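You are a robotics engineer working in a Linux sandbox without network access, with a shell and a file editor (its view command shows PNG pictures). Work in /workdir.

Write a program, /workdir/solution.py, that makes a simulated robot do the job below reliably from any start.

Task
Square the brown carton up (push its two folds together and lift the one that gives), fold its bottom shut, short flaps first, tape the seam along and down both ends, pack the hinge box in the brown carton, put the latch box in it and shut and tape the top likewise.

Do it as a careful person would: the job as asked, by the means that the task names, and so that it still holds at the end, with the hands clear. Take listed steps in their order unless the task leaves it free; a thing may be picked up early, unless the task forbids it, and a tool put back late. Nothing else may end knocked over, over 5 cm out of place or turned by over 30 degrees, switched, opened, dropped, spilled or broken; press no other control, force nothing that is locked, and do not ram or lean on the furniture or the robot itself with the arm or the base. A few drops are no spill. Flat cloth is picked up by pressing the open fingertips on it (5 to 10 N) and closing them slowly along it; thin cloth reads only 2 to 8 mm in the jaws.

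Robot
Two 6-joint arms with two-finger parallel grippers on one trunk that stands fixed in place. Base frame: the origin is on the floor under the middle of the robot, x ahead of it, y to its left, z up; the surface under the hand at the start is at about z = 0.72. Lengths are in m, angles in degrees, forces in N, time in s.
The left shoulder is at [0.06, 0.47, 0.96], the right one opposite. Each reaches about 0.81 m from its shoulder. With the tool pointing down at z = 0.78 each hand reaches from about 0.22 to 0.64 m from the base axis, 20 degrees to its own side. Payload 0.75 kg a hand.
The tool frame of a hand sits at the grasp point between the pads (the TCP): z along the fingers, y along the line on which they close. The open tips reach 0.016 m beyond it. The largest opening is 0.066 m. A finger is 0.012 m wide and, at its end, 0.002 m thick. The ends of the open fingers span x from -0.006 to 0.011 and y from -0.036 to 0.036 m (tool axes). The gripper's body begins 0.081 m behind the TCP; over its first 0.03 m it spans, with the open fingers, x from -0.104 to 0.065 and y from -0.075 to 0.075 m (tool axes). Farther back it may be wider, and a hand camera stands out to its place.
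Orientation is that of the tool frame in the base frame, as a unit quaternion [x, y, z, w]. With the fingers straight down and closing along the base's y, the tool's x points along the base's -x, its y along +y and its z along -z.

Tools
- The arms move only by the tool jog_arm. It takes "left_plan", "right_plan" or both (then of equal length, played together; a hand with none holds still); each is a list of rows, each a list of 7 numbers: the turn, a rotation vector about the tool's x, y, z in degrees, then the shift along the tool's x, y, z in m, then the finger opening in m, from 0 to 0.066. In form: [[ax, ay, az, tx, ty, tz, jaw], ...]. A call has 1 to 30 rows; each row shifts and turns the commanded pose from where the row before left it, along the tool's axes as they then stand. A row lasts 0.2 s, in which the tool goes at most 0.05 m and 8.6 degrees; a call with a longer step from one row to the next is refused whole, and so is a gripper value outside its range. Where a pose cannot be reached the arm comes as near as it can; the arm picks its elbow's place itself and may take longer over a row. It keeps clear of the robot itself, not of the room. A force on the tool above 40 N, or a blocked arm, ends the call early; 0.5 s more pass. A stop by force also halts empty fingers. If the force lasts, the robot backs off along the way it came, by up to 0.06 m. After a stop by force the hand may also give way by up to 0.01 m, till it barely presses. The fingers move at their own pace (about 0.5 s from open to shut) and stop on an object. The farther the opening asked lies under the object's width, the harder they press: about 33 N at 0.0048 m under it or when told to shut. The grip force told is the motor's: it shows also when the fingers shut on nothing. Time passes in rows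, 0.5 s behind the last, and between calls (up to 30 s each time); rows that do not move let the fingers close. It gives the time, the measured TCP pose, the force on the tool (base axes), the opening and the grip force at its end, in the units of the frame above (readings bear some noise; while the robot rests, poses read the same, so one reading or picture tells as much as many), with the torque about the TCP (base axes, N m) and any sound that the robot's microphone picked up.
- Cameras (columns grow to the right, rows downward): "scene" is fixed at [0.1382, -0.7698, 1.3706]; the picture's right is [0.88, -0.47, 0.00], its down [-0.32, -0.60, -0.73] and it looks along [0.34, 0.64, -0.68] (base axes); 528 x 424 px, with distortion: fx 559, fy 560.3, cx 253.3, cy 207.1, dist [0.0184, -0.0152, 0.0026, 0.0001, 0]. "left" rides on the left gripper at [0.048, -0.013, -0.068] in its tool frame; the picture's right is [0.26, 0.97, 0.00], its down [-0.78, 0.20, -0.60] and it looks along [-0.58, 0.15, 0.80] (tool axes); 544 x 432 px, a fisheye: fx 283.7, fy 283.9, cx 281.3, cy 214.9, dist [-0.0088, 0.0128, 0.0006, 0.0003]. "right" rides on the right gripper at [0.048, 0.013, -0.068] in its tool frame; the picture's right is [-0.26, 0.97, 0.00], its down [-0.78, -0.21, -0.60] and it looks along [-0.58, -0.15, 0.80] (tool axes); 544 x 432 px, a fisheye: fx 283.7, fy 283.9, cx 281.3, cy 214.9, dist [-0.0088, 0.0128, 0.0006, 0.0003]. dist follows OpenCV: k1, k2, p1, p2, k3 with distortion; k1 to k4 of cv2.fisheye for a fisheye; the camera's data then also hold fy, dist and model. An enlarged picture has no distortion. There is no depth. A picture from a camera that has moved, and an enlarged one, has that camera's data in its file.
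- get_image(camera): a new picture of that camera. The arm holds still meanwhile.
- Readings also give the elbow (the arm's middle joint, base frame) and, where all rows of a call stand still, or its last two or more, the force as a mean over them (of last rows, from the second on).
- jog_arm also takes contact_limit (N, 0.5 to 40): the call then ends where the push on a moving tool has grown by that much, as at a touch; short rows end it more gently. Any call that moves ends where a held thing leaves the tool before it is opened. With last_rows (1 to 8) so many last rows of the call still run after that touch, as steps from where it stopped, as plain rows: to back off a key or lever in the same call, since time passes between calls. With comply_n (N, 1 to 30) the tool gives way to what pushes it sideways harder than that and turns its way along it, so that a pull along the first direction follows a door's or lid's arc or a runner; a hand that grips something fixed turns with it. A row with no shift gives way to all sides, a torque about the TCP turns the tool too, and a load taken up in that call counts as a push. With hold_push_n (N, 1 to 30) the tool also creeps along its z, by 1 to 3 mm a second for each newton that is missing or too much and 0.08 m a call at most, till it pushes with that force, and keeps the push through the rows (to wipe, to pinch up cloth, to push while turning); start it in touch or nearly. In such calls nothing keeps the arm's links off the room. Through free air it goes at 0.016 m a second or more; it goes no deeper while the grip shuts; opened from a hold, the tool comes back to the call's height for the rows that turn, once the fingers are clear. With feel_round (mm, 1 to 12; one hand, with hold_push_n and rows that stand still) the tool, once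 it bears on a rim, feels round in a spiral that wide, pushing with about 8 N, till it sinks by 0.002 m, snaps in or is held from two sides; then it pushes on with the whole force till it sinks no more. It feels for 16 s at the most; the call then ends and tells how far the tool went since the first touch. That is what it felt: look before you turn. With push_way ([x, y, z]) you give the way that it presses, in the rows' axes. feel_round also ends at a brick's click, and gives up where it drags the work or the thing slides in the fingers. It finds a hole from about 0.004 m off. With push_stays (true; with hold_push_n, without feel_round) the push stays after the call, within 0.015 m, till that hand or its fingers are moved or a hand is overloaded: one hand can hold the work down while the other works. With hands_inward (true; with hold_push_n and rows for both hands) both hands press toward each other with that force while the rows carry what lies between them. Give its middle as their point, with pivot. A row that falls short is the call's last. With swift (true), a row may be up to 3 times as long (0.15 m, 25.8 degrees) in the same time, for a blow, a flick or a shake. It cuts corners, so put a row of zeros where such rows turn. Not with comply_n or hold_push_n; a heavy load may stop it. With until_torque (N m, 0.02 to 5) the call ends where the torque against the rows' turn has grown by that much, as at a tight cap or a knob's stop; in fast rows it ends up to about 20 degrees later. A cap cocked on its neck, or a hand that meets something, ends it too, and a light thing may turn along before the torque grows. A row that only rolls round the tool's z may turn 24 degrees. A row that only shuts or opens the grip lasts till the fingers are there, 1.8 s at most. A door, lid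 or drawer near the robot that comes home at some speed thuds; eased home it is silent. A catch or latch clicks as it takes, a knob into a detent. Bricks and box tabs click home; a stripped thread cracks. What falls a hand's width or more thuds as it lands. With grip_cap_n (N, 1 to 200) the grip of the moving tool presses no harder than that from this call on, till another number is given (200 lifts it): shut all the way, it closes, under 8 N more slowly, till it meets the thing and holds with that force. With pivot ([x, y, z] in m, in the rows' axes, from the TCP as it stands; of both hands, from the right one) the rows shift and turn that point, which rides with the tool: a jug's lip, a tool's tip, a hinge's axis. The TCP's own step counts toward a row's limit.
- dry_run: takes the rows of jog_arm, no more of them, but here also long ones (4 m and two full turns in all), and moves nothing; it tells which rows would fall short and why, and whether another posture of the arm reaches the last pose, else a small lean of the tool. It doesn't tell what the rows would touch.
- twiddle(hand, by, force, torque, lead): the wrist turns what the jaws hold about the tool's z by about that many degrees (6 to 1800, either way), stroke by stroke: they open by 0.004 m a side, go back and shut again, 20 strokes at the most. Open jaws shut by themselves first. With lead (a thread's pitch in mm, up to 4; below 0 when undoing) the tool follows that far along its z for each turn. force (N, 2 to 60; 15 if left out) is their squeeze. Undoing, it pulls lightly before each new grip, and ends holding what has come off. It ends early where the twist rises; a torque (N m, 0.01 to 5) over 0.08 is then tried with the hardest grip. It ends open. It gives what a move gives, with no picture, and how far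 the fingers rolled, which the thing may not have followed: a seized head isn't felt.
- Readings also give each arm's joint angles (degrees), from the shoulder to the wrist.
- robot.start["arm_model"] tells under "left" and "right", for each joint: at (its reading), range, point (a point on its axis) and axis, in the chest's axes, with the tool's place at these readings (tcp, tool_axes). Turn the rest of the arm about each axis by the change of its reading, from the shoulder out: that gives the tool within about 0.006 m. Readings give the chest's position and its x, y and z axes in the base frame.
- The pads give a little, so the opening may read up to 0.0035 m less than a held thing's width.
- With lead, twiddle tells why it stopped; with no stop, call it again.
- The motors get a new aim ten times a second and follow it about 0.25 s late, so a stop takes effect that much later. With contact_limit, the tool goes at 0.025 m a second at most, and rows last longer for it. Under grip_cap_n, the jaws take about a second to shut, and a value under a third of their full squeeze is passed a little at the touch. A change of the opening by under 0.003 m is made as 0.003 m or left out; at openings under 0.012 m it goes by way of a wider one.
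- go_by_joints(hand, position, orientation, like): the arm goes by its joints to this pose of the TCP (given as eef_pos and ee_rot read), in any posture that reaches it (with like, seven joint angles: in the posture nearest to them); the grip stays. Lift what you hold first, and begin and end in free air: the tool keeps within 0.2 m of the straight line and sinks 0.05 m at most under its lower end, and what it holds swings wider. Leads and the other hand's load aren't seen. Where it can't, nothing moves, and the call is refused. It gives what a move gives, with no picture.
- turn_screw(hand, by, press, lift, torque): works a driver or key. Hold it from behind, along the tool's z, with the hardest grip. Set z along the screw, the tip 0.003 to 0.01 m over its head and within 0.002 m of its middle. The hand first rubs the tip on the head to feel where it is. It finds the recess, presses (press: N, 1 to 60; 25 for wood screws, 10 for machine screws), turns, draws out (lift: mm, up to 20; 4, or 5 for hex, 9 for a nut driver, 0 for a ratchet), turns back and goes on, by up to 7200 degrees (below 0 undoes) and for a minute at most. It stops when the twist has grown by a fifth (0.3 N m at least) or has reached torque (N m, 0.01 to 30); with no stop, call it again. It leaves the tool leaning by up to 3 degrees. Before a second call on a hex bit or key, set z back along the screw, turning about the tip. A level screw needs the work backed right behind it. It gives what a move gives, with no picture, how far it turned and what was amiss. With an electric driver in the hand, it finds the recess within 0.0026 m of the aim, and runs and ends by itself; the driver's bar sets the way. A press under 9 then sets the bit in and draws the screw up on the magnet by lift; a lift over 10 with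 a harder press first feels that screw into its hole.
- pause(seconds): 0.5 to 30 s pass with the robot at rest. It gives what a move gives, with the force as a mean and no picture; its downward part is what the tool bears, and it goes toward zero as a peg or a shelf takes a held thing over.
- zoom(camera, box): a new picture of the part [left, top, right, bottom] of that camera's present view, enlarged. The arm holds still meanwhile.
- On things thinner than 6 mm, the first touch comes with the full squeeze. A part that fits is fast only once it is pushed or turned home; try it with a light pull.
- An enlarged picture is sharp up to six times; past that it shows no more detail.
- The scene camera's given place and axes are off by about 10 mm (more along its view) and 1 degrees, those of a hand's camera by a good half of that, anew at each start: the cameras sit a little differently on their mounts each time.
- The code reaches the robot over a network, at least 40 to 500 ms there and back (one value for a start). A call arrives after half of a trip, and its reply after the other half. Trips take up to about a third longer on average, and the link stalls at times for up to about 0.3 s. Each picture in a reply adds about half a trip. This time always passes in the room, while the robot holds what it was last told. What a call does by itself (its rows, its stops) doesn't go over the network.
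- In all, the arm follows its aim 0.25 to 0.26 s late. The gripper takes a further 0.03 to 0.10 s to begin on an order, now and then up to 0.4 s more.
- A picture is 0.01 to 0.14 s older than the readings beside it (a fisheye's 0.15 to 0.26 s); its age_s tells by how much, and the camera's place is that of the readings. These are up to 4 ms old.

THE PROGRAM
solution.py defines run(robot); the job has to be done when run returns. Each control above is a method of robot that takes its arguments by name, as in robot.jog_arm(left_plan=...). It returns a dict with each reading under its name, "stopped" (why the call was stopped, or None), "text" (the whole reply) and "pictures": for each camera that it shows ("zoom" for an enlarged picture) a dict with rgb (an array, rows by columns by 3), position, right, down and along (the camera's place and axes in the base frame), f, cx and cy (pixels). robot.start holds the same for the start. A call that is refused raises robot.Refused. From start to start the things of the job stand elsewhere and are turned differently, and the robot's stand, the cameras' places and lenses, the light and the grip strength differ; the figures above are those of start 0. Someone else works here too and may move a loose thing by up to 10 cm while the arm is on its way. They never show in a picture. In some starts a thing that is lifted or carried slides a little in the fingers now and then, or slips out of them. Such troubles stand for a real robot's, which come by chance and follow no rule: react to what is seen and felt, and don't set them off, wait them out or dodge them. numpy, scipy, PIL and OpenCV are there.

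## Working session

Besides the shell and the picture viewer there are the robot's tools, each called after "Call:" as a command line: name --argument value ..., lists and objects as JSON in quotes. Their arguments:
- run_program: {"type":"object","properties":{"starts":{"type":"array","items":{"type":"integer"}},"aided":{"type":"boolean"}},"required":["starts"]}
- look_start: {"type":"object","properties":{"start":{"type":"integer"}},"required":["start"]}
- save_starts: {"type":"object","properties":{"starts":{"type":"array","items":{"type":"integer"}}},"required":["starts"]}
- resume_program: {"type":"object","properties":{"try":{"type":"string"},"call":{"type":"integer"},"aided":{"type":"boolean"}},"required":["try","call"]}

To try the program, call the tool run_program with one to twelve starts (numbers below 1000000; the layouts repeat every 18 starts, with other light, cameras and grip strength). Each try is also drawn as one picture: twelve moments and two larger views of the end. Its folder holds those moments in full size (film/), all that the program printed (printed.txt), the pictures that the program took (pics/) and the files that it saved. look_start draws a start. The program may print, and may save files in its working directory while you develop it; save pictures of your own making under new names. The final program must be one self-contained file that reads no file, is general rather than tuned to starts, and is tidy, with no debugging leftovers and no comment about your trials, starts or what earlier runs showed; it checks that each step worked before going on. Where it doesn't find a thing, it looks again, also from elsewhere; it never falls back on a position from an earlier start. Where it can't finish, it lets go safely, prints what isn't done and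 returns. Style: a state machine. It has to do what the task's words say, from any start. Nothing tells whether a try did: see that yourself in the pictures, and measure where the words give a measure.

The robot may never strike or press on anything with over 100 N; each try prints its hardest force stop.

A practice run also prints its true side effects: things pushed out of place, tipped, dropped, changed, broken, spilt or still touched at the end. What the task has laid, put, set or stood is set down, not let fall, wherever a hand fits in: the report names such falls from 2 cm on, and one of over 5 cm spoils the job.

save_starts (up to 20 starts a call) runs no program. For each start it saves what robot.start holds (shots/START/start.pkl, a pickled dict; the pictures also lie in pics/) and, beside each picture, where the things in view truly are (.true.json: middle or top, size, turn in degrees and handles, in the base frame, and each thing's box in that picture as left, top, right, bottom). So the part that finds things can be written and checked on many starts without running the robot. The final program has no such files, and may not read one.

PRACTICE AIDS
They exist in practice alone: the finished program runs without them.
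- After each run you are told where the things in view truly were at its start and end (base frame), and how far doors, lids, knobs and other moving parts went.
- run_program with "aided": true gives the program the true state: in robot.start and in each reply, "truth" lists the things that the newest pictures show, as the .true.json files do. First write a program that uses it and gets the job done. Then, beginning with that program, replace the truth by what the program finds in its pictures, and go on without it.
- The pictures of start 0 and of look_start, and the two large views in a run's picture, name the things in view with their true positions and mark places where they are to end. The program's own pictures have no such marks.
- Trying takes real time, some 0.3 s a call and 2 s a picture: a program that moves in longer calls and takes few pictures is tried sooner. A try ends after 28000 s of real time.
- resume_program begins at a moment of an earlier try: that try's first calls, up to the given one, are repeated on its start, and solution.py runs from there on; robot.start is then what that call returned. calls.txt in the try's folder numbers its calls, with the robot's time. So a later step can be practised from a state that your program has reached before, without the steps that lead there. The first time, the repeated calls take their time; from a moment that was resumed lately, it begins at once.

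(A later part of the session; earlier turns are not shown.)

View /tmp/c5.png

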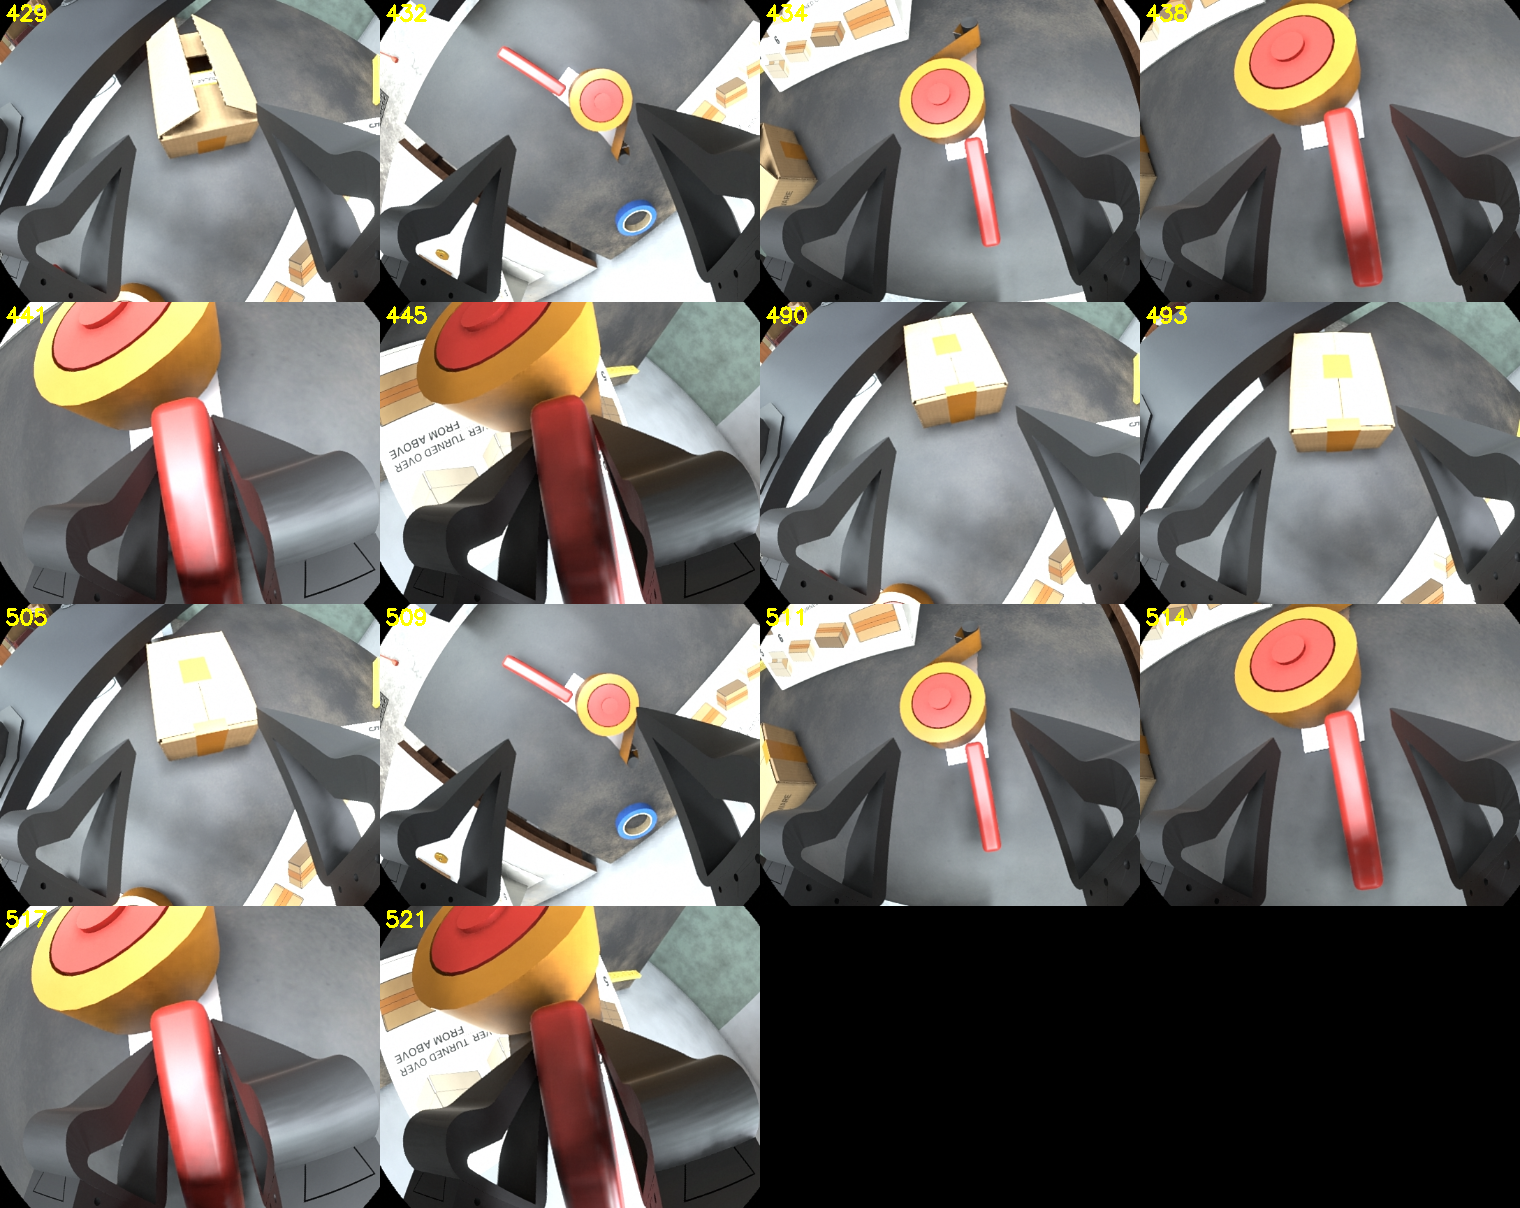

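Call:
run_program --starts '[120,121,122,123,124,125,126,127,128,129]'

```text
start 120: the program ran to its end; ended at 1141 s after 515 calls; force stops 0; side effects: none; picture: runs/098_start120/film.png
truly, at the start (base frame, m): brown carton middle [0.458, -0.233, 0.722], turned -72.0 degrees; hinge box middle [0.377, 0.107, 0.734], turned -113.0 degrees; brown carton inside top [0.42, -0.245, 0.798], turned -72.0 degrees; latch box middle [0.337, -0.033, 0.737], turned -12.0 degrees; brown carton back bottom flap middle [0.424, -0.401, 0.731], turned to 0.0 degrees (shut 90.0, open 0.0); brown carton front bottom flap middle [0.378, -0.259, 0.722], turned to 0.0 degrees (shut 90.0, open 0.0); brown carton back wall middle [0.504, -0.376, 0.731], turned to 178.0 degrees (shut 90.0, open 0.0); brown carton left bottom flap middle [0.371, -0.224, 0.728], turned to 0.0 degrees (shut 90.0, open 0.0); brown carton left wall middle [0.447, -0.2, 0.728], turned to 2.0 degrees (shut 90.0, open 0.0); brown carton back top flap middle [0.584, -0.35, 0.731], turned to 0.0 degrees (shut 90.0, open 0.0); brown carton front top flap middle [0.538, -0.207, 0.722], turned to 0.0 degrees (shut 90.0, open 0.0); brown carton left top flap middle [0.523, -0.175, 0.728], turned to 0.0 degrees (shut 90.0, open 0.0); red tape gun middle [0.453, -0.624, 0.749], turned 22.0 degrees; leaflet middle [0.759, -0.228, 0.853], turned -81.0 degrees
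truly, at the end (base frame, m): brown carton middle [0.416, -0.08, 0.767], turned -47.0 degrees; brown carton right top flap middle [0.41, -0.186, 0.809], turned to 90.0 degrees (shut 90.0, open 0.0); brown carton right wall middle [0.436, -0.214, 0.767], turned to 89.9 degrees (shut 90.0, open 0.0); brown carton back top flap middle [0.332, -0.159, 0.813], turned to 90.1 degrees (shut 90.0, open 0.0); brown carton back wall middle [0.304, -0.185, 0.767], turned to 90.1 degrees (shut 90.0, open 0.0); red tape gun middle [0.451, -0.623, 0.749], turned 23.0 degrees; brown carton front top flap middle [0.388, -0.106, 0.813], turned to 90.3 degrees (shut 90.0, open 0.0); brown carton left top flap middle [0.31, -0.079, 0.809], turned to 90.0 degrees (shut 90.0, open 0.0); brown carton left wall middle [0.284, -0.051, 0.767], turned to 89.9 degrees (shut 90.0, open 0.0)
truly, parts that move: brown carton back bottom flap turns from 90 (shut) to 0 (open) degrees: 0 at the start, -51.3 to 90.8 on the way, 90 at the end; brown carton front bottom flap turns from 90 (shut) to 0 (open) degrees: 0 at the start, -41.6 to 90.8 on the way, 90 at the end; brown carton back wall turns from 90 (shut) to 0 (open) degrees: 178 at the start, 45 to 178 on the way, 90.1 at the end; brown carton left bottom flap turns from 90 (shut) to 0 (open) degrees: 0 at the start, 0 to 144.3 on the way, 89.7 at the end; brown carton left wall turns from 90 (shut) to 0 (open) degrees: 2 at the start, 2 to 135 on the way, 89.9 at the end; brown carton back top flap turns from 90 (shut) to 0 (open) degrees: 0 at the start, -76.3 to 90.9 on the way, 90.1 at the end; brown carton front top flap turns from 90 (shut) to 0 (open) degrees: 0 at the start, -77.9 to 90.9 on the way, 90.3 at the end; brown carton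 left top flap turns from 90 (shut) to 0 (open) degrees: 0 at the start, 0 to 143.9 on the way, 90 at the end
While packing the boxes: the hinge box is not where it was.

start 121: the program ran to its end; ended at 972 s after 472 calls; force stops 0; side effects: none; picture: runs/098_start121/film.png
truly, at the start (base frame, m): brown carton middle [0.465, -0.213, 0.722], turned -116.0 degrees; hinge box middle [0.296, 0.113, 0.734], turned -67.0 degrees; brown carton inside top [0.43, -0.196, 0.798], turned -116.0 degrees; latch box middle [0.436, 0.08, 0.737], turned -69.0 degrees; brown carton left bottom flap middle [0.409, -0.146, 0.728], turned to 0.0 degrees (shut 90.0, open 0.0); brown carton back wall middle [0.4, -0.348, 0.731], turned to 178.0 degrees (shut 90.0, open 0.0); brown carton back bottom flap middle [0.324, -0.311, 0.731], turned to 0.0 degrees (shut 90.0, open 0.0); brown carton back top flap middle [0.475, -0.384, 0.731], turned to 0.0 degrees (shut 90.0, open 0.0); brown carton front bottom flap middle [0.39, -0.176, 0.722], turned to 0.0 degrees (shut 90.0, open 0.0); brown carton left wall middle [0.481, -0.181, 0.728], turned to 2.0 degrees (shut 90.0, open 0.0); brown carton front top flap middle [0.541, -0.249, 0.722], turned to 0.0 degrees (shut 90.0, open 0.0); brown carton left top flap middle [0.552, -0.216, 0.728], turned to 0.0 degrees (shut 90.0, open 0.0); red tape gun middle [0.368, -0.624, 0.749], turned -2.0 degrees; leaflet middle [0.737, -0.224, 0.853], turned -99.0 degrees
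truly, at the end (base frame, m): brown carton middle [0.417, -0.08, 0.767], turned -48.0 degrees; brown carton right top flap middle [0.41, -0.186, 0.809], turned to 90.0 degrees (shut 90.0, open 0.0); brown carton right wall middle [0.435, -0.215, 0.767], turned to 89.9 degrees (shut 90.0, open 0.0); brown carton back top flap middle [0.332, -0.158, 0.813], turned to 90.1 degrees (shut 90.0, open 0.0); brown carton back wall middle [0.303, -0.183, 0.767], turned to 90.1 degrees (shut 90.0, open 0.0); red tape gun middle [0.368, -0.62, 0.749], turned -1.0 degrees; brown carton front top flap middle [0.389, -0.106, 0.813], turned to 90.3 degrees (shut 90.0, open 0.0); brown carton left top flap middle [0.311, -0.077, 0.809], turned to 90.0 degrees (shut 90.0, open 0.0); brown carton left wall middle [0.285, -0.049, 0.767], turned to 89.9 degrees (shut 90.0, open 0.0); leaflet middle [0.737, -0.224, 0.853], turned -99.0 degrees
truly, parts that move: brown carton left bottom flap turns from 90 (shut) to 0 (open) degrees: 0 at the start, 0 to 144.3 on the way, 89.7 at the end; brown carton back wall turns from 90 (shut) to 0 (open) degrees: 178 at the start, 45 to 178 on the way, 90.1 at the end; brown carton back bottom flap turns from 90 (shut) to 0 (open) degrees: 0 at the start, -47.8 to 90.7 on the way, 90 at the end; brown carton back top flap turns from 90 (shut) to 0 (open) degrees: 0 at the start, -75.2 to 90.9 on the way, 90.1 at the end; brown carton front bottom flap turns from 90 (shut) to 0 (open) degrees: 0 at the start, -43.9 to 90.7 on the way, 90 at the end; brown carton left wall turns from 90 (shut) to 0 (open) degrees: 2 at the start, 2 to 135 on the way, 89.9 at the end; brown carton front top flap turns from 90 (shut) to 0 (open) degrees: 0 at the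 start, -74.6 to 90.9 on the way, 90.3 at the end; brown carton left top flap turns from 90 (shut) to 0 (open) degrees: 0 at the start, 0 to 144.6 on the way, 90 at the end

start 122: the program ran to its end; ended at 967 s after 458 calls; force stops 0; side effects: none; picture: runs/098_start122/film.png
truly, at the start (base frame, m): brown carton middle [0.387, -0.128, 0.722], turned -86.0 degrees; hinge box middle [0.328, 0.206, 0.734], turned 45.0 degrees; brown carton inside top [0.348, -0.131, 0.798], turned -86.0 degrees; latch box middle [0.457, 0.115, 0.737], turned 118.0 degrees; brown carton left bottom flap middle [0.305, -0.098, 0.728], turned to 0.0 degrees (shut 90.0, open 0.0); brown carton front bottom flap middle [0.304, -0.134, 0.722], turned to 0.0 degrees (shut 90.0, open 0.0); brown carton left wall middle [0.385, -0.093, 0.728], turned to 2.0 degrees (shut 90.0, open 0.0); brown carton back bottom flap middle [0.313, -0.283, 0.731], turned to 0.0 degrees (shut 90.0, open 0.0); brown carton left top flap middle [0.465, -0.088, 0.728], turned to 0.0 degrees (shut 90.0, open 0.0); brown carton back wall middle [0.397, -0.278, 0.731], turned to 178.0 degrees (shut 90.0, open 0.0); brown carton front top flap middle [0.471, -0.123, 0.722], turned to 0.0 degrees (shut 90.0, open 0.0); brown carton back top flap middle [0.481, -0.272, 0.731], turned to 0.0 degrees (shut 90.0, open 0.0)
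truly, at the end (base frame, m): brown carton middle [0.419, -0.086, 0.767], turned -48.0 degrees; brown carton right top flap middle [0.411, -0.192, 0.809], turned to 90.0 degrees (shut 90.0, open 0.0); brown carton right wall middle [0.437, -0.221, 0.767], turned to 89.8 degrees (shut 90.0, open 0.0); brown carton back top flap middle [0.334, -0.163, 0.813], turned to 90.2 degrees (shut 90.0, open 0.0); red tape gun middle [0.503, -0.529, 0.749], turned 20.0 degrees; brown carton back wall middle [0.305, -0.189, 0.767], turned to 90.2 degrees (shut 90.0, open 0.0); brown carton front top flap middle [0.391, -0.112, 0.813], turned to 90.3 degrees (shut 90.0, open 0.0); brown carton left top flap middle [0.313, -0.083, 0.809], turned to 90.0 degrees (shut 90.0, open 0.0); brown carton left wall middle [0.287, -0.054, 0.767], turned to 89.8 degrees (shut 90.0, open 0.0)
truly, parts that move: brown carton left bottom flap turns from 90 (shut) to 0 (open) degrees: 0 at the start, 0 to 144 on the way, 89.7 at the end; brown carton front bottom flap turns from 90 (shut) to 0 (open) degrees: 0 at the start, -44.5 to 90.5 on the way, 90 at the end; brown carton left wall turns from 90 (shut) to 0 (open) degrees: 2 at the start, 2 to 135 on the way, 89.8 at the end; brown carton back bottom flap turns from 90 (shut) to 0 (open) degrees: 0 at the start, -46.1 to 90.5 on the way, 90 at the end; brown carton left top flap turns from 90 (shut) to 0 (open) degrees: 0 at the start, 0 to 144.2 on the way, 90 at the end; brown carton back wall turns from 90 (shut) to 0 (open) degrees: 178 at the start, 45 to 178 on the way, 90.2 at the end; brown carton front top flap turns from 90 (shut) to 0 (open) degrees: 0 at the start, -75.3 to 91.1 on the way, 90.3 at the end; brown carton back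 top flap turns from 90 (shut) to 0 (open) degrees: 0 at the start, -77.1 to 91 on the way, 90.2 at the end

start 123: the program ran to its end; ended at 948 s after 458 calls; force stops 0; side effects: none; picture: runs/098_start123/film.png
truly, at the start (base frame, m): brown carton middle [0.487, -0.049, 0.722], turned -96.0 degrees; hinge box middle [0.288, 0.204, 0.734], turned -111.0 degrees; brown carton inside top [0.448, -0.045, 0.798], turned -96.0 degrees; latch box middle [0.478, 0.154, 0.737], turned 143.0 degrees; brown carton back bottom flap middle [0.388, -0.189, 0.731], turned to 0.0 degrees (shut 90.0, open 0.0); brown carton front bottom flap middle [0.404, -0.04, 0.722], turned to 0.0 degrees (shut 90.0, open 0.0); brown carton left bottom flap middle [0.411, -0.006, 0.728], turned to 0.0 degrees (shut 90.0, open 0.0); brown carton right bottom flap middle [0.388, -0.225, 0.724], turned to -0.0 degrees (shut 90.0, open 0.0); brown carton back wall middle [0.471, -0.198, 0.731], turned to 178.0 degrees (shut 90.0, open 0.0); brown carton left wall middle [0.491, -0.014, 0.728], turned to 2.0 degrees (shut 90.0, open 0.0); brown carton right wall middle [0.467, -0.233, 0.724], turned to 2.0 degrees (shut 90.0, open 0.0); brown carton back top flap middle [0.555, -0.207, 0.731], turned to 0.0 degrees (shut 90.0, open 0.0); brown carton front top flap middle [0.57, -0.058, 0.722], turned to 0.0 degrees (shut 90.0, open 0.0); brown carton left top flap middle [0.57, -0.022, 0.728], turned to 0.0 degrees (shut 90.0, open 0.0); brown carton right top flap middle [0.547, -0.241, 0.724], turned to -0.0 degrees (shut 90.0, open 0.0)
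truly, at the end (base frame, m): brown carton middle [0.414, -0.083, 0.767], turned -47.0 degrees; red tape gun middle [0.439, -0.493, 0.749], turned 25.0 degrees; brown carton right top flap middle [0.408, -0.189, 0.809], turned to 90.0 degrees (shut 90.0, open 0.0); brown carton right wall middle [0.433, -0.217, 0.767], turned to 89.9 degrees (shut 90.0, open 0.0); brown carton back top flap middle [0.329, -0.162, 0.813], turned to 90.1 degrees (shut 90.0, open 0.0); brown carton back wall middle [0.301, -0.188, 0.767], turned to 90.1 degrees (shut 90.0, open 0.0); brown carton front top flap middle [0.386, -0.109, 0.813], turned to 90.3 degrees (shut 90.0, open 0.0); brown carton left top flap middle [0.307, -0.082, 0.809], turned to 90.0 degrees (shut 90.0, open 0.0); brown carton left wall middle [0.281, -0.054, 0.767], turned to 89.9 degrees (shut 90.0, open 0.0)
truly, parts that move: brown carton back bottom flap turns from 90 (shut) to 0 (open) degrees: 0 at the start, -47.7 to 90.7 on the way, 90 at the end; brown carton front bottom flap turns from 90 (shut) to 0 (open) degrees: 0 at the start, -43.7 to 90.7 on the way, 90 at the end; brown carton left bottom flap turns from 90 (shut) to 0 (open) degrees: 0 at the start, 0 to 144.5 on the way, 89.7 at the end; brown carton right bottom flap turns from 90 (shut) to 0 (open) degrees: -0 at the start, -0 to 144.2 on the way, 89.7 at the end; brown carton back wall turns from 90 (shut) to 0 (open) degrees: 178 at the start, 45 to 178 on the way, 90.1 at the end; brown carton left wall turns from 90 (shut) to 0 (open) degrees: 2 at the start, 2 to 135 on the way, 89.9 at the end; brown carton right wall turns from 90 (shut) to 0 (open) degrees: 2 at the start, 2 to 135 on the way, 89.9 at the end; brown carton back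 top flap turns from 90 (shut) to 0 (open) degrees: 0 at the start, -76 to 91 on the way, 90.1 at the end

start 124: the program ran to its end; ended at 1164 s after 537 calls; force stops 0; side effects: none; picture: runs/098_start124/film.png
truly, at the start (base frame, m): brown carton middle [0.446, -0.069, 0.722], turned -94.0 degrees; hinge box middle [0.354, 0.2, 0.734], turned 77.0 degrees; brown carton inside top [0.406, -0.067, 0.798], turned -94.0 degrees; latch box middle [0.262, 0.235, 0.737], turned 85.0 degrees; brown carton left bottom flap middle [0.368, -0.029, 0.728], turned to 0.0 degrees (shut 90.0, open 0.0); brown carton front bottom flap middle [0.362, -0.064, 0.722], turned to 0.0 degrees (shut 90.0, open 0.0); brown carton back bottom flap middle [0.352, -0.213, 0.731], turned to 0.0 degrees (shut 90.0, open 0.0); brown carton left wall middle [0.448, -0.034, 0.728], turned to 2.0 degrees (shut 90.0, open 0.0); brown carton right bottom flap middle [0.354, -0.249, 0.724], turned to -0.0 degrees (shut 90.0, open 0.0); brown carton back wall middle [0.436, -0.219, 0.731], turned to 178.0 degrees (shut 90.0, open 0.0); brown carton left top flap middle [0.528, -0.04, 0.728], turned to 0.0 degrees (shut 90.0, open 0.0); brown carton front top flap middle [0.529, -0.075, 0.722], turned to 0.0 degrees (shut 90.0, open 0.0); brown carton back top flap middle [0.519, -0.225, 0.731], turned to 0.0 degrees (shut 90.0, open 0.0)
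truly, at the end (base frame, m): brown carton middle [0.417, -0.079, 0.767], turned -48.0 degrees; red tape gun middle [0.405, -0.509, 0.749], turned 10.0 degrees; brown carton right top flap middle [0.41, -0.185, 0.809], turned to 90.0 degrees (shut 90.0, open 0.0); brown carton right wall middle [0.435, -0.214, 0.767], turned to 89.9 degrees (shut 90.0, open 0.0); brown carton back top flap middle [0.332, -0.157, 0.813], turned to 90.1 degrees (shut 90.0, open 0.0); brown carton back wall middle [0.303, -0.183, 0.767], turned to 90.1 degrees (shut 90.0, open 0.0); brown carton front top flap middle [0.389, -0.105, 0.813], turned to 90.3 degrees (shut 90.0, open 0.0); brown carton left top flap middle [0.31, -0.077, 0.809], turned to 90.0 degrees (shut 90.0, open 0.0); brown carton left wall middle [0.284, -0.048, 0.767], turned to 89.9 degrees (shut 90.0, open 0.0)
truly, parts that move: brown carton left bottom flap turns from 90 (shut) to 0 (open) degrees: 0 at the start, 0 to 144 on the way, 89.7 at the end; brown carton front bottom flap turns from 90 (shut) to 0 (open) degrees: 0 at the start, -38.8 to 90.8 on the way, 90 at the end; brown carton back bottom flap turns from 90 (shut) to 0 (open) degrees: 0 at the start, -50.8 to 90.8 on the way, 90 at the end; brown carton left wall turns from 90 (shut) to 0 (open) degrees: 2 at the start, 2 to 135 on the way, 89.9 at the end; brown carton right bottom flap turns from 90 (shut) to 0 (open) degrees: -0 at the start, -0 to 144.1 on the way, 89.7 at the end; brown carton back wall turns from 90 (shut) to 0 (open) degrees: 178 at the start, 45 to 178 on the way, 90.1 at the end; brown carton left top flap turns from 90 (shut) to 0 (open) degrees: 0 at the start, 0 to 144.3 on the way, 90 at the end; brown carton front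 top flap turns from 90 (shut) to 0 (open) degrees: 0 at the start, -76.5 to 90.9 on the way, 90.3 at the end
While making room: the arm was stopped: stopped in row 4 (left hand): the held thing left the tool; the commanded pose is now the measured one.
While making room: the latch box is not where it was.
While taping the seam: the arm was stopped: stopped in row 9 (right hand): the held thing left the tool; the commanded pose is now the measured one.
While drawing the hands clear: the arm was stopped: stopped in row 1 (right hand): the held thing left the tool; the commanded pose is now the measured one.

start 125: the program ran to its end; ended at 946 s after 462 calls; force stops 0; side effects: none; picture: runs/098_start125/film.png
truly, at the start (base frame, m): brown carton middle [0.391, 0.005, 0.722], turned -112.0 degrees; hinge box middle [0.452, 0.212, 0.734], turned 82.0 degrees; brown carton inside top [0.354, 0.02, 0.798], turned -112.0 degrees; latch box middle [0.561, 0.331, 0.737], turned -9.0 degrees; brown carton left wall middle [0.404, 0.038, 0.728], turned to 2.0 degrees (shut 90.0, open 0.0); brown carton back wall middle [0.335, -0.134, 0.731], turned to 178.0 degrees (shut 90.0, open 0.0); brown carton front bottom flap middle [0.313, 0.036, 0.722], turned to 0.0 degrees (shut 90.0, open 0.0); brown carton left bottom flap middle [0.33, 0.068, 0.728], turned to 0.0 degrees (shut 90.0, open 0.0); brown carton back bottom flap middle [0.257, -0.103, 0.731], turned to 0.0 degrees (shut 90.0, open 0.0); brown carton front top flap middle [0.468, -0.026, 0.722], turned to 0.0 degrees (shut 90.0, open 0.0); brown carton left top flap middle [0.478, 0.008, 0.728], turned to 0.0 degrees (shut 90.0, open 0.0); brown carton back top flap middle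 [0.412, -0.165, 0.731], turned to 0.0 degrees (shut 90.0, open 0.0); leaflet middle [0.713, -0.085, 0.853], turned -83.0 degrees
truly, at the end (base frame, m): brown carton middle [0.407, -0.077, 0.767], turned -47.0 degrees; red tape gun middle [0.42, -0.436, 0.749], turned -4.0 degrees; brown carton right top flap middle [0.402, -0.183, 0.809], turned to 90.0 degrees (shut 90.0, open 0.0); brown carton right wall middle [0.428, -0.211, 0.767], turned to 89.8 degrees (shut 90.0, open 0.0); brown carton back top flap middle [0.323, -0.156, 0.813], turned to 90.2 degrees (shut 90.0, open 0.0); brown carton back wall middle [0.295, -0.182, 0.767], turned to 90.2 degrees (shut 90.0, open 0.0); brown carton front top flap middle [0.38, -0.103, 0.813], turned to 90.3 degrees (shut 90.0, open 0.0); brown carton left top flap middle [0.301, -0.076, 0.809], turned to 90.0 degrees (shut 90.0, open 0.0); brown carton left wall middle [0.275, -0.048, 0.767], turned to 89.8 degrees (shut 90.0, open 0.0)
truly, parts that move: brown carton left wall turns from 90 (shut) to 0 (open) degrees: 2 at the start, 2 to 135 on the way, 89.8 at the end; brown carton back wall turns from 90 (shut) to 0 (open) degrees: 178 at the start, 45 to 178 on the way, 90.2 at the end; brown carton front bottom flap turns from 90 (shut) to 0 (open) degrees: 0 at the start, -39 to 90.7 on the way, 90 at the end; brown carton left bottom flap turns from 90 (shut) to 0 (open) degrees: 0 at the start, 0 to 144.1 on the way, 89.7 at the end; brown carton back bottom flap turns from 90 (shut) to 0 (open) degrees: 0 at the start, -53.1 to 90.8 on the way, 90 at the end; brown carton front top flap turns from 90 (shut) to 0 (open) degrees: 0 at the start, -76.8 to 90.9 on the way, 90.3 at the end; brown carton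 left top flap turns from 90 (shut) to 0 (open) degrees: 0 at the start, 0 to 144.1 on the way, 90 at the end; brown carton back top flap turns from 90 (shut) to 0 (open) degrees: 0 at the start, -75.9 to 90.9 on the way, 90.2 at the end

start 126: the program ran to its end; ended at 984 s after 452 calls; force stops 0; side effects: none; picture: runs/098_start126/film.png
truly, at the start (base frame, m): brown carton middle [0.32, -0.135, 0.722], turned -90.0 degrees; hinge box middle [0.394, 0.201, 0.734], turned -170.0 degrees; brown carton inside top [0.28, -0.135, 0.798], turned -90.0 degrees; latch box middle [0.444, 0.1, 0.737], turned 175.0 degrees; brown carton front top flap middle [0.404, -0.135, 0.722], turned to 0.0 degrees (shut 90.0, open 0.0); brown carton back top flap middle [0.404, -0.285, 0.731], turned to 0.0 degrees (shut 90.0, open 0.0); brown carton left top flap middle [0.4, -0.1, 0.728], turned to 0.0 degrees (shut 90.0, open 0.0); brown carton back wall middle [0.32, -0.285, 0.731], turned to 178.0 degrees (shut 90.0, open 0.0); brown carton left wall middle [0.32, -0.1, 0.728], turned to 2.0 degrees (shut 90.0, open 0.0); brown carton front bottom flap middle [0.236, -0.135, 0.722], turned to 0.0 degrees (shut 90.0, open 0.0); brown carton back bottom flap middle [0.236, -0.285, 0.731], turned to 0.0 degrees (shut 90.0, open 0.0); brown carton left bottom flap middle [0.24, -0.1, 0.728], turned to 0.0 degrees (shut 90.0, open 0.0); leaflet middle [0.699, -0.21, 0.853], turned -90.0 degrees; folding rule middle [0.73, 0.26, 0.737], turned -92.0 degrees; red tape gun middle [0.354, -0.556, 0.749], turned 10.0 degrees
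truly, at the end (base frame, m): brown carton middle [0.412, -0.083, 0.767], turned -48.0 degrees; red tape gun middle [0.355, -0.556, 0.749], turned 10.0 degrees; brown carton right top flap middle [0.405, -0.189, 0.809], turned to 90.0 degrees (shut 90.0, open 0.0); brown carton right wall middle [0.43, -0.217, 0.767], turned to 90.0 degrees (shut 90.0, open 0.0); brown carton back top flap middle [0.326, -0.161, 0.813], turned to 90.2 degrees (shut 90.0, open 0.0); brown carton back wall middle [0.298, -0.186, 0.767], turned to 90.0 degrees (shut 90.0, open 0.0); brown carton front top flap middle [0.383, -0.109, 0.813], turned to 90.3 degrees (shut 90.0, open 0.0); brown carton left top flap middle [0.305, -0.08, 0.809], turned to 90.0 degrees (shut 90.0, open 0.0); brown carton left wall middle [0.279, -0.052, 0.767], turned to 90.0 degrees (shut 90.0, open 0.0); leaflet middle [0.699, -0.21, 0.853], turned -90.0 degrees
truly, parts that move: brown carton front top flap turns from 90 (shut) to 0 (open) degrees: 0 at the start, -76 to 91.1 on the way, 90.3 at the end; brown carton back top flap turns from 90 (shut) to 0 (open) degrees: 0 at the start, -75.1 to 91.1 on the way, 90.2 at the end; brown carton left top flap turns from 90 (shut) to 0 (open) degrees: 0 at the start, 0 to 144.2 on the way, 90 at the end; brown carton back wall turns from 90 (shut) to 0 (open) degrees: 178 at the start, 45 to 178 on the way, 90 at the end; brown carton left wall turns from 90 (shut) to 0 (open) degrees: 2 at the start, 2 to 135 on the way, 90 at the end; brown carton front bottom flap turns from 90 (shut) to 0 (open) degrees: 0 at the start, -40.3 to 90.8 on the way, 90 at the end; brown carton back bottom flap turns from 90 (shut) to 0 (open) degrees: 0 at the start, -49.9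 to 90.8 on the way, 90 at the end; brown carton left bottom flap turns from 90 (shut) to 0 (open) degrees: 0 at the start, 0 to 144.1 on the way, 89.7 at the end

start 127: the program ran to its end; ended at 1087 s after 464 calls; force stops 0; side effects: none; picture: runs/098_start127/film.png
truly, at the start (base frame, m): brown carton middle [0.456, -0.131, 0.722], turned -95.0 degrees; hinge box middle [0.26, 0.11, 0.734], turned 26.0 degrees; brown carton inside top [0.417, -0.128, 0.798], turned -95.0 degrees; latch box middle [0.458, 0.136, 0.737], turned -142.0 degrees; brown carton front bottom flap middle [0.373, -0.123, 0.722], turned to 0.0 degrees (shut 90.0, open 0.0); brown carton left bottom flap middle [0.38, -0.089, 0.728], turned to 0.0 degrees (shut 90.0, open 0.0); brown carton back bottom flap middle [0.359, -0.273, 0.731], turned to 0.0 degrees (shut 90.0, open 0.0); brown carton left wall middle [0.46, -0.096, 0.728], turned to 2.0 degrees (shut 90.0, open 0.0); brown carton back wall middle [0.442, -0.281, 0.731], turned to 178.0 degrees (shut 90.0, open 0.0); brown carton left top flap middle [0.539, -0.104, 0.728], turned to 0.0 degrees (shut 90.0, open 0.0); brown carton front top flap middle [0.54, -0.139, 0.722], turned to 0.0 degrees (shut 90.0, open 0.0); brown carton back top flap middle [0.526, -0.288, 0.731], turned to 0.0 degrees (shut 90.0, open 0.0); leaflet middle [0.709, -0.19, 0.853], turned -104.0 degrees; red tape gun middle [0.385, -0.468, 0.749], turned 16.0 degrees
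truly, at the end (base frame, m): brown carton middle [0.41, -0.083, 0.767], turned -47.0 degrees; red tape gun middle [0.387, -0.473, 0.749], turned 16.0 degrees; brown carton right top flap middle [0.404, -0.189, 0.809], turned to 90.0 degrees (shut 90.0, open 0.0); brown carton right wall middle [0.43, -0.217, 0.767], turned to 89.5 degrees (shut 90.0, open 0.0); brown carton back top flap middle [0.326, -0.162, 0.813], turned to 90.1 degrees (shut 90.0, open 0.0); brown carton back wall middle [0.298, -0.188, 0.767], turned to 90.5 degrees (shut 90.0, open 0.0); brown carton front top flap middle [0.382, -0.108, 0.813], turned to 90.3 degrees (shut 90.0, open 0.0); brown carton left top flap middle [0.304, -0.081, 0.809], turned to 90.0 degrees (shut 90.0, open 0.0); brown carton left wall middle [0.278, -0.053, 0.767], turned to 89.5 degrees (shut 90.0, open 0.0); leaflet middle [0.709, -0.19, 0.853], turned -104.0 degrees
truly, parts that move: brown carton front bottom flap turns from 90 (shut) to 0 (open) degrees: 0 at the start, -41.7 to 90.7 on the way, 90 at the end; brown carton left bottom flap turns from 90 (shut) to 0 (open) degrees: 0 at the start, 0 to 144.5 on the way, 89.7 at the end; brown carton back bottom flap turns from 90 (shut) to 0 (open) degrees: 0 at the start, -49.7 to 90.8 on the way, 90 at the end; brown carton left wall turns from 90 (shut) to 0 (open) degrees: 2 at the start, 2 to 135 on the way, 89.5 at the end; brown carton back wall turns from 90 (shut) to 0 (open) degrees: 178 at the start, 45 to 178 on the way, 90.5 at the end; brown carton left top flap turns from 90 (shut) to 0 (open) degrees: 0 at the start, 0 to 144.2 on the way, 90 at the end; brown carton front top flap turns from 90 (shut) to 0 (open) degrees: 0 at the start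, -77.4 to 90.8 on the way, 90.3 at the end; brown carton back top flap turns from 90 (shut) to 0 (open) degrees: 0 at the start, -76.6 to 90.8 on the way, 90.1 at the end

start 128: the program ran to its end; ended at 1100 s after 526 calls; force stops 0; side effects: none; picture: runs/098_start128/film.png
truly, at the start (base frame, m): brown carton middle [0.417, -0.069, 0.722], turned -63.0 degrees; hinge box middle [0.287, 0.151, 0.734], turned -122.0 degrees; brown carton inside top [0.382, -0.087, 0.798], turned -63.0 degrees; latch box middle [0.49, 0.174, 0.737], turned 62.0 degrees; brown carton left bottom flap middle [0.33, -0.075, 0.728], turned to 0.0 degrees (shut 90.0, open 0.0); brown carton front bottom flap middle [0.343, -0.108, 0.722], turned to 0.0 degrees (shut 90.0, open 0.0); brown carton left wall middle [0.401, -0.038, 0.728], turned to 2.0 degrees (shut 90.0, open 0.0); brown carton back bottom flap middle [0.412, -0.241, 0.731], turned to 0.0 degrees (shut 90.0, open 0.0); brown carton back wall middle [0.486, -0.202, 0.731], turned to 178.0 degrees (shut 90.0, open 0.0); brown carton left top flap middle [0.472, -0.001, 0.728], turned to 0.0 degrees (shut 90.0, open 0.0); brown carton front top flap middle [0.492, -0.031, 0.722], turned to 0.0 degrees (shut 90.0, open 0.0); brown carton back top flap middle [0.561, -0.164, 0.731], turned to 0.0 degrees (shut 90.0, open 0.0); red tape gun middle [0.501, -0.4, 0.749], turned 3.0 degrees
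truly, at the end (base frame, m): brown carton middle [0.413, -0.087, 0.767], turned -47.0 degrees; brown carton right top flap middle [0.408, -0.193, 0.809], turned to 90.0 degrees (shut 90.0, open 0.0); brown carton back top flap middle [0.329, -0.166, 0.813], turned to 90.1 degrees (shut 90.0, open 0.0); red tape gun middle [0.502, -0.404, 0.749], turned 3.0 degrees; brown carton right wall middle [0.434, -0.221, 0.767], turned to 89.9 degrees (shut 90.0, open 0.0); brown carton back wall middle [0.301, -0.192, 0.767], turned to 90.1 degrees (shut 90.0, open 0.0); brown carton front top flap middle [0.385, -0.113, 0.813], turned to 90.3 degrees (shut 90.0, open 0.0); brown carton left top flap middle [0.306, -0.086, 0.809], turned to 90.0 degrees (shut 90.0, open 0.0); brown carton left wall middle [0.28, -0.058, 0.767], turned to 89.9 degrees (shut 90.0, open 0.0)
truly, parts that move: brown carton left bottom flap turns from 90 (shut) to 0 (open) degrees: 0 at the start, 0 to 144.1 on the way, 89.7 at the end; brown carton front bottom flap turns from 90 (shut) to 0 (open) degrees: 0 at the start, -43.2 to 90.9 on the way, 90 at the end; brown carton left wall turns from 90 (shut) to 0 (open) degrees: 2 at the start, 2 to 135 on the way, 89.9 at the end; brown carton back bottom flap turns from 90 (shut) to 0 (open) degrees: 0 at the start, -49.3 to 90.9 on the way, 90 at the end; brown carton back wall turns from 90 (shut) to 0 (open) degrees: 178 at the start, 45 to 178 on the way, 90.1 at the end; brown carton left top flap turns from 90 (shut) to 0 (open) degrees: 0 at the start, 0 to 144.4 on the way, 90 at the end; brown carton front top flap turns from 90 (shut) to 0 (open) degrees: 0 at the start, -76.4 to 90.9 on the way, 90.3 at the end; brown carton back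 top flap turns from 90 (shut) to 0 (open) degrees: 0 at the start, -77.3 to 90.9 on the way, 90.1 at the end

start 129: the program ran to its end; ended at 834 s after 377 calls; force stops 0; side effects: none; picture: runs/098_start129/film.png
truly, at the start (base frame, m): brown carton middle [0.406, -0.204, 0.722], turned -82.0 degrees; hinge box middle [0.35, 0.049, 0.734], turned 33.0 degrees; brown carton inside top [0.367, -0.21, 0.798], turned -82.0 degrees; latch box middle [0.494, 0.136, 0.737], turned -133.0 degrees; brown carton front bottom flap middle [0.323, -0.217, 0.722], turned to 0.0 degrees (shut 90.0, open 0.0); brown carton left wall middle [0.401, -0.17, 0.728], turned to 2.0 degrees (shut 90.0, open 0.0); brown carton left bottom flap middle [0.322, -0.181, 0.728], turned to 0.0 degrees (shut 90.0, open 0.0); brown carton back wall middle [0.428, -0.353, 0.731], turned to 178.0 degrees (shut 90.0, open 0.0); brown carton back bottom flap middle [0.345, -0.365, 0.731], turned to 0.0 degrees (shut 90.0, open 0.0); brown carton front top flap middle [0.489, -0.192, 0.722], turned to 0.0 degrees (shut 90.0, open 0.0); brown carton left top flap middle [0.48, -0.158, 0.728], turned to 0.0 degrees (shut 90.0, open 0.0); brown carton right wall middle [0.433, -0.388, 0.724], turned to 2.0 degrees (shut 90.0, open 0.0); brown carton right bottom flap middle [0.354, -0.399, 0.724], turned to -0.0 degrees (shut 90.0, open 0.0); brown carton back top flap middle [0.511, -0.34, 0.731], turned to 0.0 degrees (shut 90.0, open 0.0); brown carton right top flap middle [0.512, -0.376, 0.724], turned to -0.0 degrees (shut 90.0, open 0.0); leaflet middle [0.702, -0.236, 0.853], turned -101.0 degrees
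truly, at the end (base frame, m): brown carton middle [0.263, 0.03, 0.841], turned -87.0 degrees; hinge box middle [0.302, 0.331, 0.734], turned 0.0 degrees; brown carton inside top [0.34, 0.034, 0.881], turned -87.0 degrees; latch box middle [0.54, 0.3, 0.737], turned -135.0 degrees; brown carton left bottom flap middle [0.334, 0.141, 0.921], turned to 0.0 degrees (shut 90.0, open 0.0); brown carton left wall middle [0.334, 0.141, 0.841], turned to 87.0 degrees (shut 90.0, open 0.0); brown carton right bottom flap middle [0.346, -0.082, 0.921], turned to -0.0 degrees (shut 90.0, open 0.0); red tape gun middle [0.421, -0.609, 0.749], turned -8.0 degrees; brown carton left top flap middle [0.334, 0.141, 0.762], turned to 0.0 degrees (shut 90.0, open 0.0); brown carton right wall middle [0.346, -0.082, 0.841], turned to 87.0 degrees (shut 90.0, open 0.0); brown carton back bottom flap middle [0.417, 0.03, 0.925], turned to 0.0 degrees (shut 90.0, open 0.0); brown carton front bottom flap middle [0.263, 0.03, 0.925], turned to 0.1 degrees (shut 90.0, open 0.0); brown carton right top flap middle [0.346, -0.082, 0.762], turned to 0.0 degrees (shut 90.0, open 0.0); brown carton back wall middle [0.417, 0.03, 0.841], turned to 93.0 degrees (shut 90.0, open 0.0); leaflet middle [0.702, -0.236, 0.853], turned -101.0 degrees; brown carton back top flap middle [0.417, 0.03, 0.758], turned to 0.0 degrees (shut 90.0, open 0.0)
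truly, parts that move: brown carton front bottom flap turns from 90 (shut) to 0 (open) degrees: 0 at the start, 0 to 0.1 on the way, 0.1 at the end; brown carton left wall turns from 90 (shut) to 0 (open) degrees: 2 at the start, 2 to 135 on the way, 87 at the end; brown carton left bottom flap turns from 90 (shut) to 0 (open) degrees: 0 at the start, 0 to 0 on the way, 0 at the end; brown carton back wall turns from 90 (shut) to 0 (open) degrees: 178 at the start, 45 to 178 on the way, 93 at the end; brown carton back bottom flap turns from 90 (shut) to 0 (open) degrees: 0 at the start, 0 to 0 on the way, 0 at the end; brown carton front top flap turns from 90 (shut) to 0 (open) degrees: 0 at the start, 0 to 0.2 on the way, 0.2 at the end; brown carton left top flap turns from 90 (shut) to 0 (open) degrees: 0 at the start, 0 to 0 on the way, 0 at the end; brown carton right wall turns from 90 (shut) to 0 (open) degrees: 2 at the start, 2 to 135 on the way, 87 at the end
While standing the carton up: the carton is not to be seen as it should stand.
While standing the carton up: the carton is not to be seen as it should stand.
While standing the carton up: the carton is not to be seen as it should stand.
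While standing the carton up: the carton is not to be seen as it should stand.
While standing the carton up: the carton is not to be seen as it should stand.
While standing the carton up: the carton is not to be seen as it should stand.
While standing the carton up: the carton is not to be seen as it should stand.
While standing the carton up: the carton is not to be seen as it should stand.
While standing the carton up: the carton is not to be seen as it should stand.
While standing the carton up: the carton is not to be seen as it should stand.
While standing the carton up: the carton is not to be seen as it should stand.
Not done: standing the carton up (at work on the bottom) and the steps after it.
```

```bash
cd /workdir/runs/098_start129; export OMP_NUM_THREADS=1; ls pics | grep png | sed -n 45,75p | tr '\n' ' '; sed -n 215,379p /workdir/fin/m5_fit.py; cat /workdir/fin/m3_view.py
```

```text
166_right.png 168_right.png 171_right.png 173_right.png 177_right.png 197_left.png 198_right.png 210_left.png 211_right.png 213_left.png 214_right.png 217_left.png 218_right.png 220_left.png 221_right.png 229_left.png 230_right.png 232_left.png 233_right.png 235_left.png 236_right.png 239_left.png 240_right.png 247_left.png 248_right.png 250_left.png 251_right.png 254_left.png 255_right.png 257_left.png 258_right.png def sharpness(view, edges, blocks):
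    """For each edge point in view, from 0 to 1: how much the picture changes across it, with card on its inner side."""
    edges = edges[view.shows(edges.points(blocks))]
    points = edges.points(blocks)
    pixels = view.pixels(points)
    normals = unit(view.pixels(points + edges.outward * 1e-3) - pixels)
    across = pixels[:, None] + normals[:, None] * np.arange(-3, 2.1)[:, None]
    change = np.max([np.ptp(lookup(layer(view, tone), across), axis=1) for tone in ('reddish', 'bluish')], 0)
    return ramp(change, 0.06, 0.25) * ramp(lookup(layer(view, 'lit card'), pixels - 5 * normals), 0, 0.5)


def flap_evidence(view, blocks, index):
    """How well the three free edges of one of the carton's upper flaps show. Seen edge on, a flap tells nothing."""
    flap, eye = blocks[index:index + 1], view.pose[:3, 3]
    facing = abs(unit(apply(inverse(flap[0][0]), eye))[1])
    edges = rims(flap, eye)
    edges = edges[edges.local[:, 2] > 0.008 - FLAP / 2]
    edges = edges[pierced(eye, edges.points(flap) + edges.outward * 5e-4 - eye, solids_of(blocks)) > 0.99]
    return (sharpness(view, edges, flap) - 0.55).sum() * ramp(facing, 0.08, 0.2)


def fit_carton(views, guess, colour, reach, turn):
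    """Fits the carton in one stance. Returns how sharply its outline shows, from 0 to 1, and the carton."""
    values, spread = guess.values, [0.02, 0.02, 10, 10]
    for reach, turn, margin in ((reach, turn, 0.016), (0.012, 5, 0.006)):
        _, values = search(guess.shape, values, views, colour, reach, turn, margin)
    values = refine(guess.shape, values, spread + [10] * 4, views, colour, (12, 8, 5, 3))
    if guess.height != ON_SIDE and not guess.shut:
        for flap in (2, 3, 0, 1):
            def evidence(angle):
                blocks = guess.shape([*values[:4 + flap], angle, *values[5 + flap:]])
                surprise = 0.05 * abs(angle - guess.values[4 + flap])
                return sum(flap_evidence(view, blocks, 3 * flap + 1) for view in views) - surprise

            values[4 + flap] = max(range(-60, 91, 3), key=evidence)
        values = refine(guess.shape, values, spread + [1] * 4, views, colour, (6, 3))
    blocks = guess.shape(values)
    quality = np.concatenate([sharpness(view, outline(blocks, view.pose[:3, 3]), blocks) for view in views]).mean()
    values = tuple(values)
    return quality, replace(guess, place=values[:3], shear=values[3], shorts=values[4:6], longs=values[6:])


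def locate_carton(views, guesses):
    """The carton as it stands, if it fits one of the guesses, at its place or up to a hand's width away."""
    best = (0.8, None)
    for (reach, turn), colour in itertools.product(((0.03, 10), (0.13, 60)), CARD_COLOURS):
        for guess in guesses:
            best = max(best, fit_carton(views, guess, colour, reach, turn), key=lambda one: one[0])
            if best[0] > 0.92:
                break
        if best[0] > 0.86:
            break
    return best[1]


def tape_tints(views, mouth):
    """By how much the seam, and the left and right ends below it, are yellower than the card beside them.

    The two palest spots of the seam are left out, since tape glares.
    """
    def band(view, x, z):
        points = apply(mouth, [(x, y, z) for y in (-0.007, 0.007, -0.045, 0.045)])
        pixels, shown = view.pixels(points), view.shows(points)
        tints = lookup(layer(view, 'reddish'), pixels) - lookup(layer(view, 'bluish'), pixels)
        return tints[:2].min() - tints[2:][shown[2:]].min() if shown[:2].all() and shown[2:].any() else -1

    seam = sorted(max(band(view, x, 0.005) for view in views) for x in np.linspace(-0.095, 0.095, 9))
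    ends = [min(band(view, side * END, z) for z in (-0.012, -0.028)) for view, side in zip(views, SIDE.values())]
    return seam[2], *ends


# ---------------------------------------------------------------- finding the arms' offsets

def flat_faces(values):
    """The faces of the flat carton that look up; its cut edges are too dark to count."""
    return [(frame @ pose([0, np.sign(frame[2, 1]) * half[1], 0]), (half[0], 1e-5, half[2]))
            for frame, half in flat(values)]


def slot_darkness(views, place):
    """The slots between the flaps lie off the middle, and so tell the flat carton's two ends apart."""
    along = np.array([(LONG - SHORT, side * y, 0.0115) for side in (1, -1) for y in np.arange(0.055, 0.115, 0.01)])
    points = apply(on_table(place), along[:, None] + np.arange(-0.008, 0.0081, 0.002)[:, None] * [1, 0, 0])
    profiles = [lookup(layer(view, 'bright'), view.pixels(points[view.shows(points[:, 4])])) for view in views]
    return np.ptp(np.vstack(profiles), axis=1).sum()


def rough_flat(view):
    """A score and a place for the flat carton from a single view."""
    best = (0, None)
    for seed_colour, colour in itertools.product(CARD_COLOURS[::-1], CARD_COLOURS):
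        for seed in patches(view, seed_colour, TABLE + 0.01, 1):
            _, place = search(flat_faces, (*seed, 90), [view], colour, 0.14, 90, 0.02)
            best = max(best, search(flat_faces, place, [view], colour, 0.02, 6, 0.008), key=lambda one: one[0])
        if best[0] > 0.7:
            break
    return best


class Calibration:
    """Each arm's joint offsets and the small errors of its stand and camera, found from views of the flat carton."""

    # For each hand: six offsets, the camera's shift and turn, the stand's shift and tilt. Last: how far light bleeds.
    SPREAD = [2, 2, 2, 3, 3, 3, 0.004, 0.004, 0.004, 0.5, 0.5, 0.5, 0.002, 0.002, 0.003, 0.4, 0.4] * 2 + [0.5]

    def __init__(self, mounts):
        self.mounts = dict(mounts)
        self.values = np.zeros(len(self.SPREAD))
        self.rounds = []

    def errors(self, hand, values):
        """The joint offsets, the stand's true pose and the camera's true mount."""
        own = values[:34].reshape(2, 17)[list(SIDE).index(hand)]
        stand = pose(shoulder(hand) + own[12:15], turned([*own[15:], 0])) @ pose(-shoulder(hand))
        return own[:6], stand, self.mounts[hand] @ pose(own[6:9], turned(own[9:12]))

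    def correct(self, views, values):
        errors = {hand: self.errors(hand, values) for hand in SIDE}
        for view in views:
            offset, stand, view.mount = errors[view.hand]
            view.tool = stand @ forward(view.hand, view.reading + offset)

    def improve(self, rounds, values, tolerance):
        def misses(trial):
            result = []
            for (views, matches), place in zip(rounds, trial[35:].reshape(-1, 3)):
                self.correct(views, trial)
                blocks = flat_faces(place)
                result += [found.misses(view, blocks) + trial[34] for view, found in zip(views, matches)]
            return np.concatenate(result)

        expected = np.concatenate([np.zeros(35), values[35:]])
        values = solve(misses, values, expected, np.array(self.SPREAD + [0.1, 0.1, 30] * len(rounds)), tolerance)
        self.correct(rounds[-1][0], values)
        return values

    def add(self, views):
        """Takes in views of the flat carton lying in one place, and returns that place."""
        rough = [rough_flat(view) for view in views]
        places = [place for score, place in rough if score > 0.35]
        if len(places) < len(views) / 2:
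            raise StepFailed('the flat carton is not in view')
        place = min(places, key=lambda one: sum(math.dist(one[:2], other[:2]) + abs(wrap(one[2] - other[2], 180)) / 300
                                                for other in places))
        guesses = [[*own[:2], place[2] + wrap(own[2] - place[2], 180)] if score > 0.35 else place
                   for score, own in rough]
        matches = [match(view, flat_faces(guess), 'bright', 10) for view, guess in zip(views, guesses)]
        values = np.concatenate([self.values, place])
        for tolerance in (10, 4):
            values = self.improve([*self.rounds, (views, matches)], values, tolerance)
        for radius in (14, 8, 4, 3, 2):
            if radius == 3 and slot_darkness(views, values[-3:] + [0, 0, 180]) > slot_darkness(views, values[-3:]):
                values[-1] += 180
            matches = [match(view, flat_faces(values[-3:]), 'bright', radius) for view in views]
            values = self.improve([*self.rounds, (views, matches)], values, max(0.6, radius / 4))
        counts = np.array([agreement(view, flat_faces(values[-3:]), 'bright') for view in views])
        if (counts[:, 0] < 0.5 * counts[:, 1]).any():
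            raise StepFailed('the views of the flat carton do not agree')
        for view in views:
            view.layers.clear()
        self.values = values
        self.rounds.append((views, matches))
        return np.array([*values[-3:-1], wrap(values[-1])])


# ---------------------------------------------------------------- pictures

def told_pose(picture):
    u, _, v = np.linalg.svd(np.column_stack([picture['right'], picture['down'], picture['along']]))
    return pose(picture['position'], u @ v)


def pierced(origin, rays, solids):
    """How far along each ray it enters the nearest solid (infinity if none). A solid is six planes: n.p <= d."""
    rate = np.einsum('rk,spk->rsp', rays, solids[..., :3]) + 1e-12
    crossing = (solids[..., 3] - solids[..., :3] @ origin) / rate
    enter = np.where(rate < 0, crossing, 0).max(-1)
    leave = np.where(rate > 0, crossing, np.inf).min(-1)
    return np.where(enter < leave, enter, np.inf).min(-1)


def fingers(gap, margin=0.004):
    """The two fingers as solids in the tool frame."""
    return np.array([[[0, 0, 1, 0.016 + margin], [0, 0, -1, 0.09], [1, 0, 0.2, 0.014 + margin],
                      [-1, 0, 0.24, 0.01 + margin], [0, -s, 0, -gap / 2 + margin],
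                      [0, s, 0.5, gap / 2 + 0.011 + margin]] for s in (1, -1)])


class View:
    """A picture of a hand's fisheye camera, with the joint readings at which it was taken."""

    def __init__(self, hand, picture, reading, tool, mount, gap):
        self.hand, self.reading, self.tool, self.mount, self.gap = hand, reading, tool, mount, gap
        self.rgb = np.asarray(picture['rgb'])
        self.focal = np.array([picture['f'], picture['fy']])
        self.centre = np.array([picture['cx'], picture['cy']])
        self.bend = np.array(picture['dist'], float)
        self.layers = {}

    @property
    def pose(self):
        return self.tool @ self.mount

    def widening(self, angle):
        k, square = self.bend, angle * angle
        return 1 + square * (k[0] + square * (k[1] + square * (k[2] + square * k[3])))

    def pixels(self, points, camera=None):
        local = apply(inverse(self.pose if camera is None else camera), points)
        across = np.maximum(np.hypot(local[..., 0], local[..., 1]), 1e-9)
        angle = np.arctan2(across, local[..., 2])
        return local[..., :2] * (angle * self.widening(angle) / across)[..., None] * self.focal + self.centre

    def on_level(self, pixel, z):
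        """Where the ray of a pixel meets a level plane."""
        plane = (np.asarray(pixel, float) - self.centre) / self.focal
        angle = np.linalg.norm(plane) / self.widening(np.linalg.norm(plane))
        ray = self.pose[:3, :3] @ [*unit(plane) * math.sin(angle), math.cos(angle)]
        return self.pose[:3, 3] + ray * (z - self.pose[2, 3]) / min(ray[2], -1e-3)

    def shows(self, points):
        """Which points lie in the picture and are not behind the fingers."""
        pixels = self.pixels(points)
        inside = ((pixels > 4) & (pixels < np.array(self.rgb.shape[1::-1]) - 5)).all(-1)
        inside &= np.linalg.norm(pixels - self.centre, axis=-1) < 1.02 * self.focal[0]
        rays = apply(inverse(self.tool), points) - self.mount[:3, 3]
        return inside & (pierced(self.mount[:3, 3], rays, fingers(self.gap)) > 1)
```

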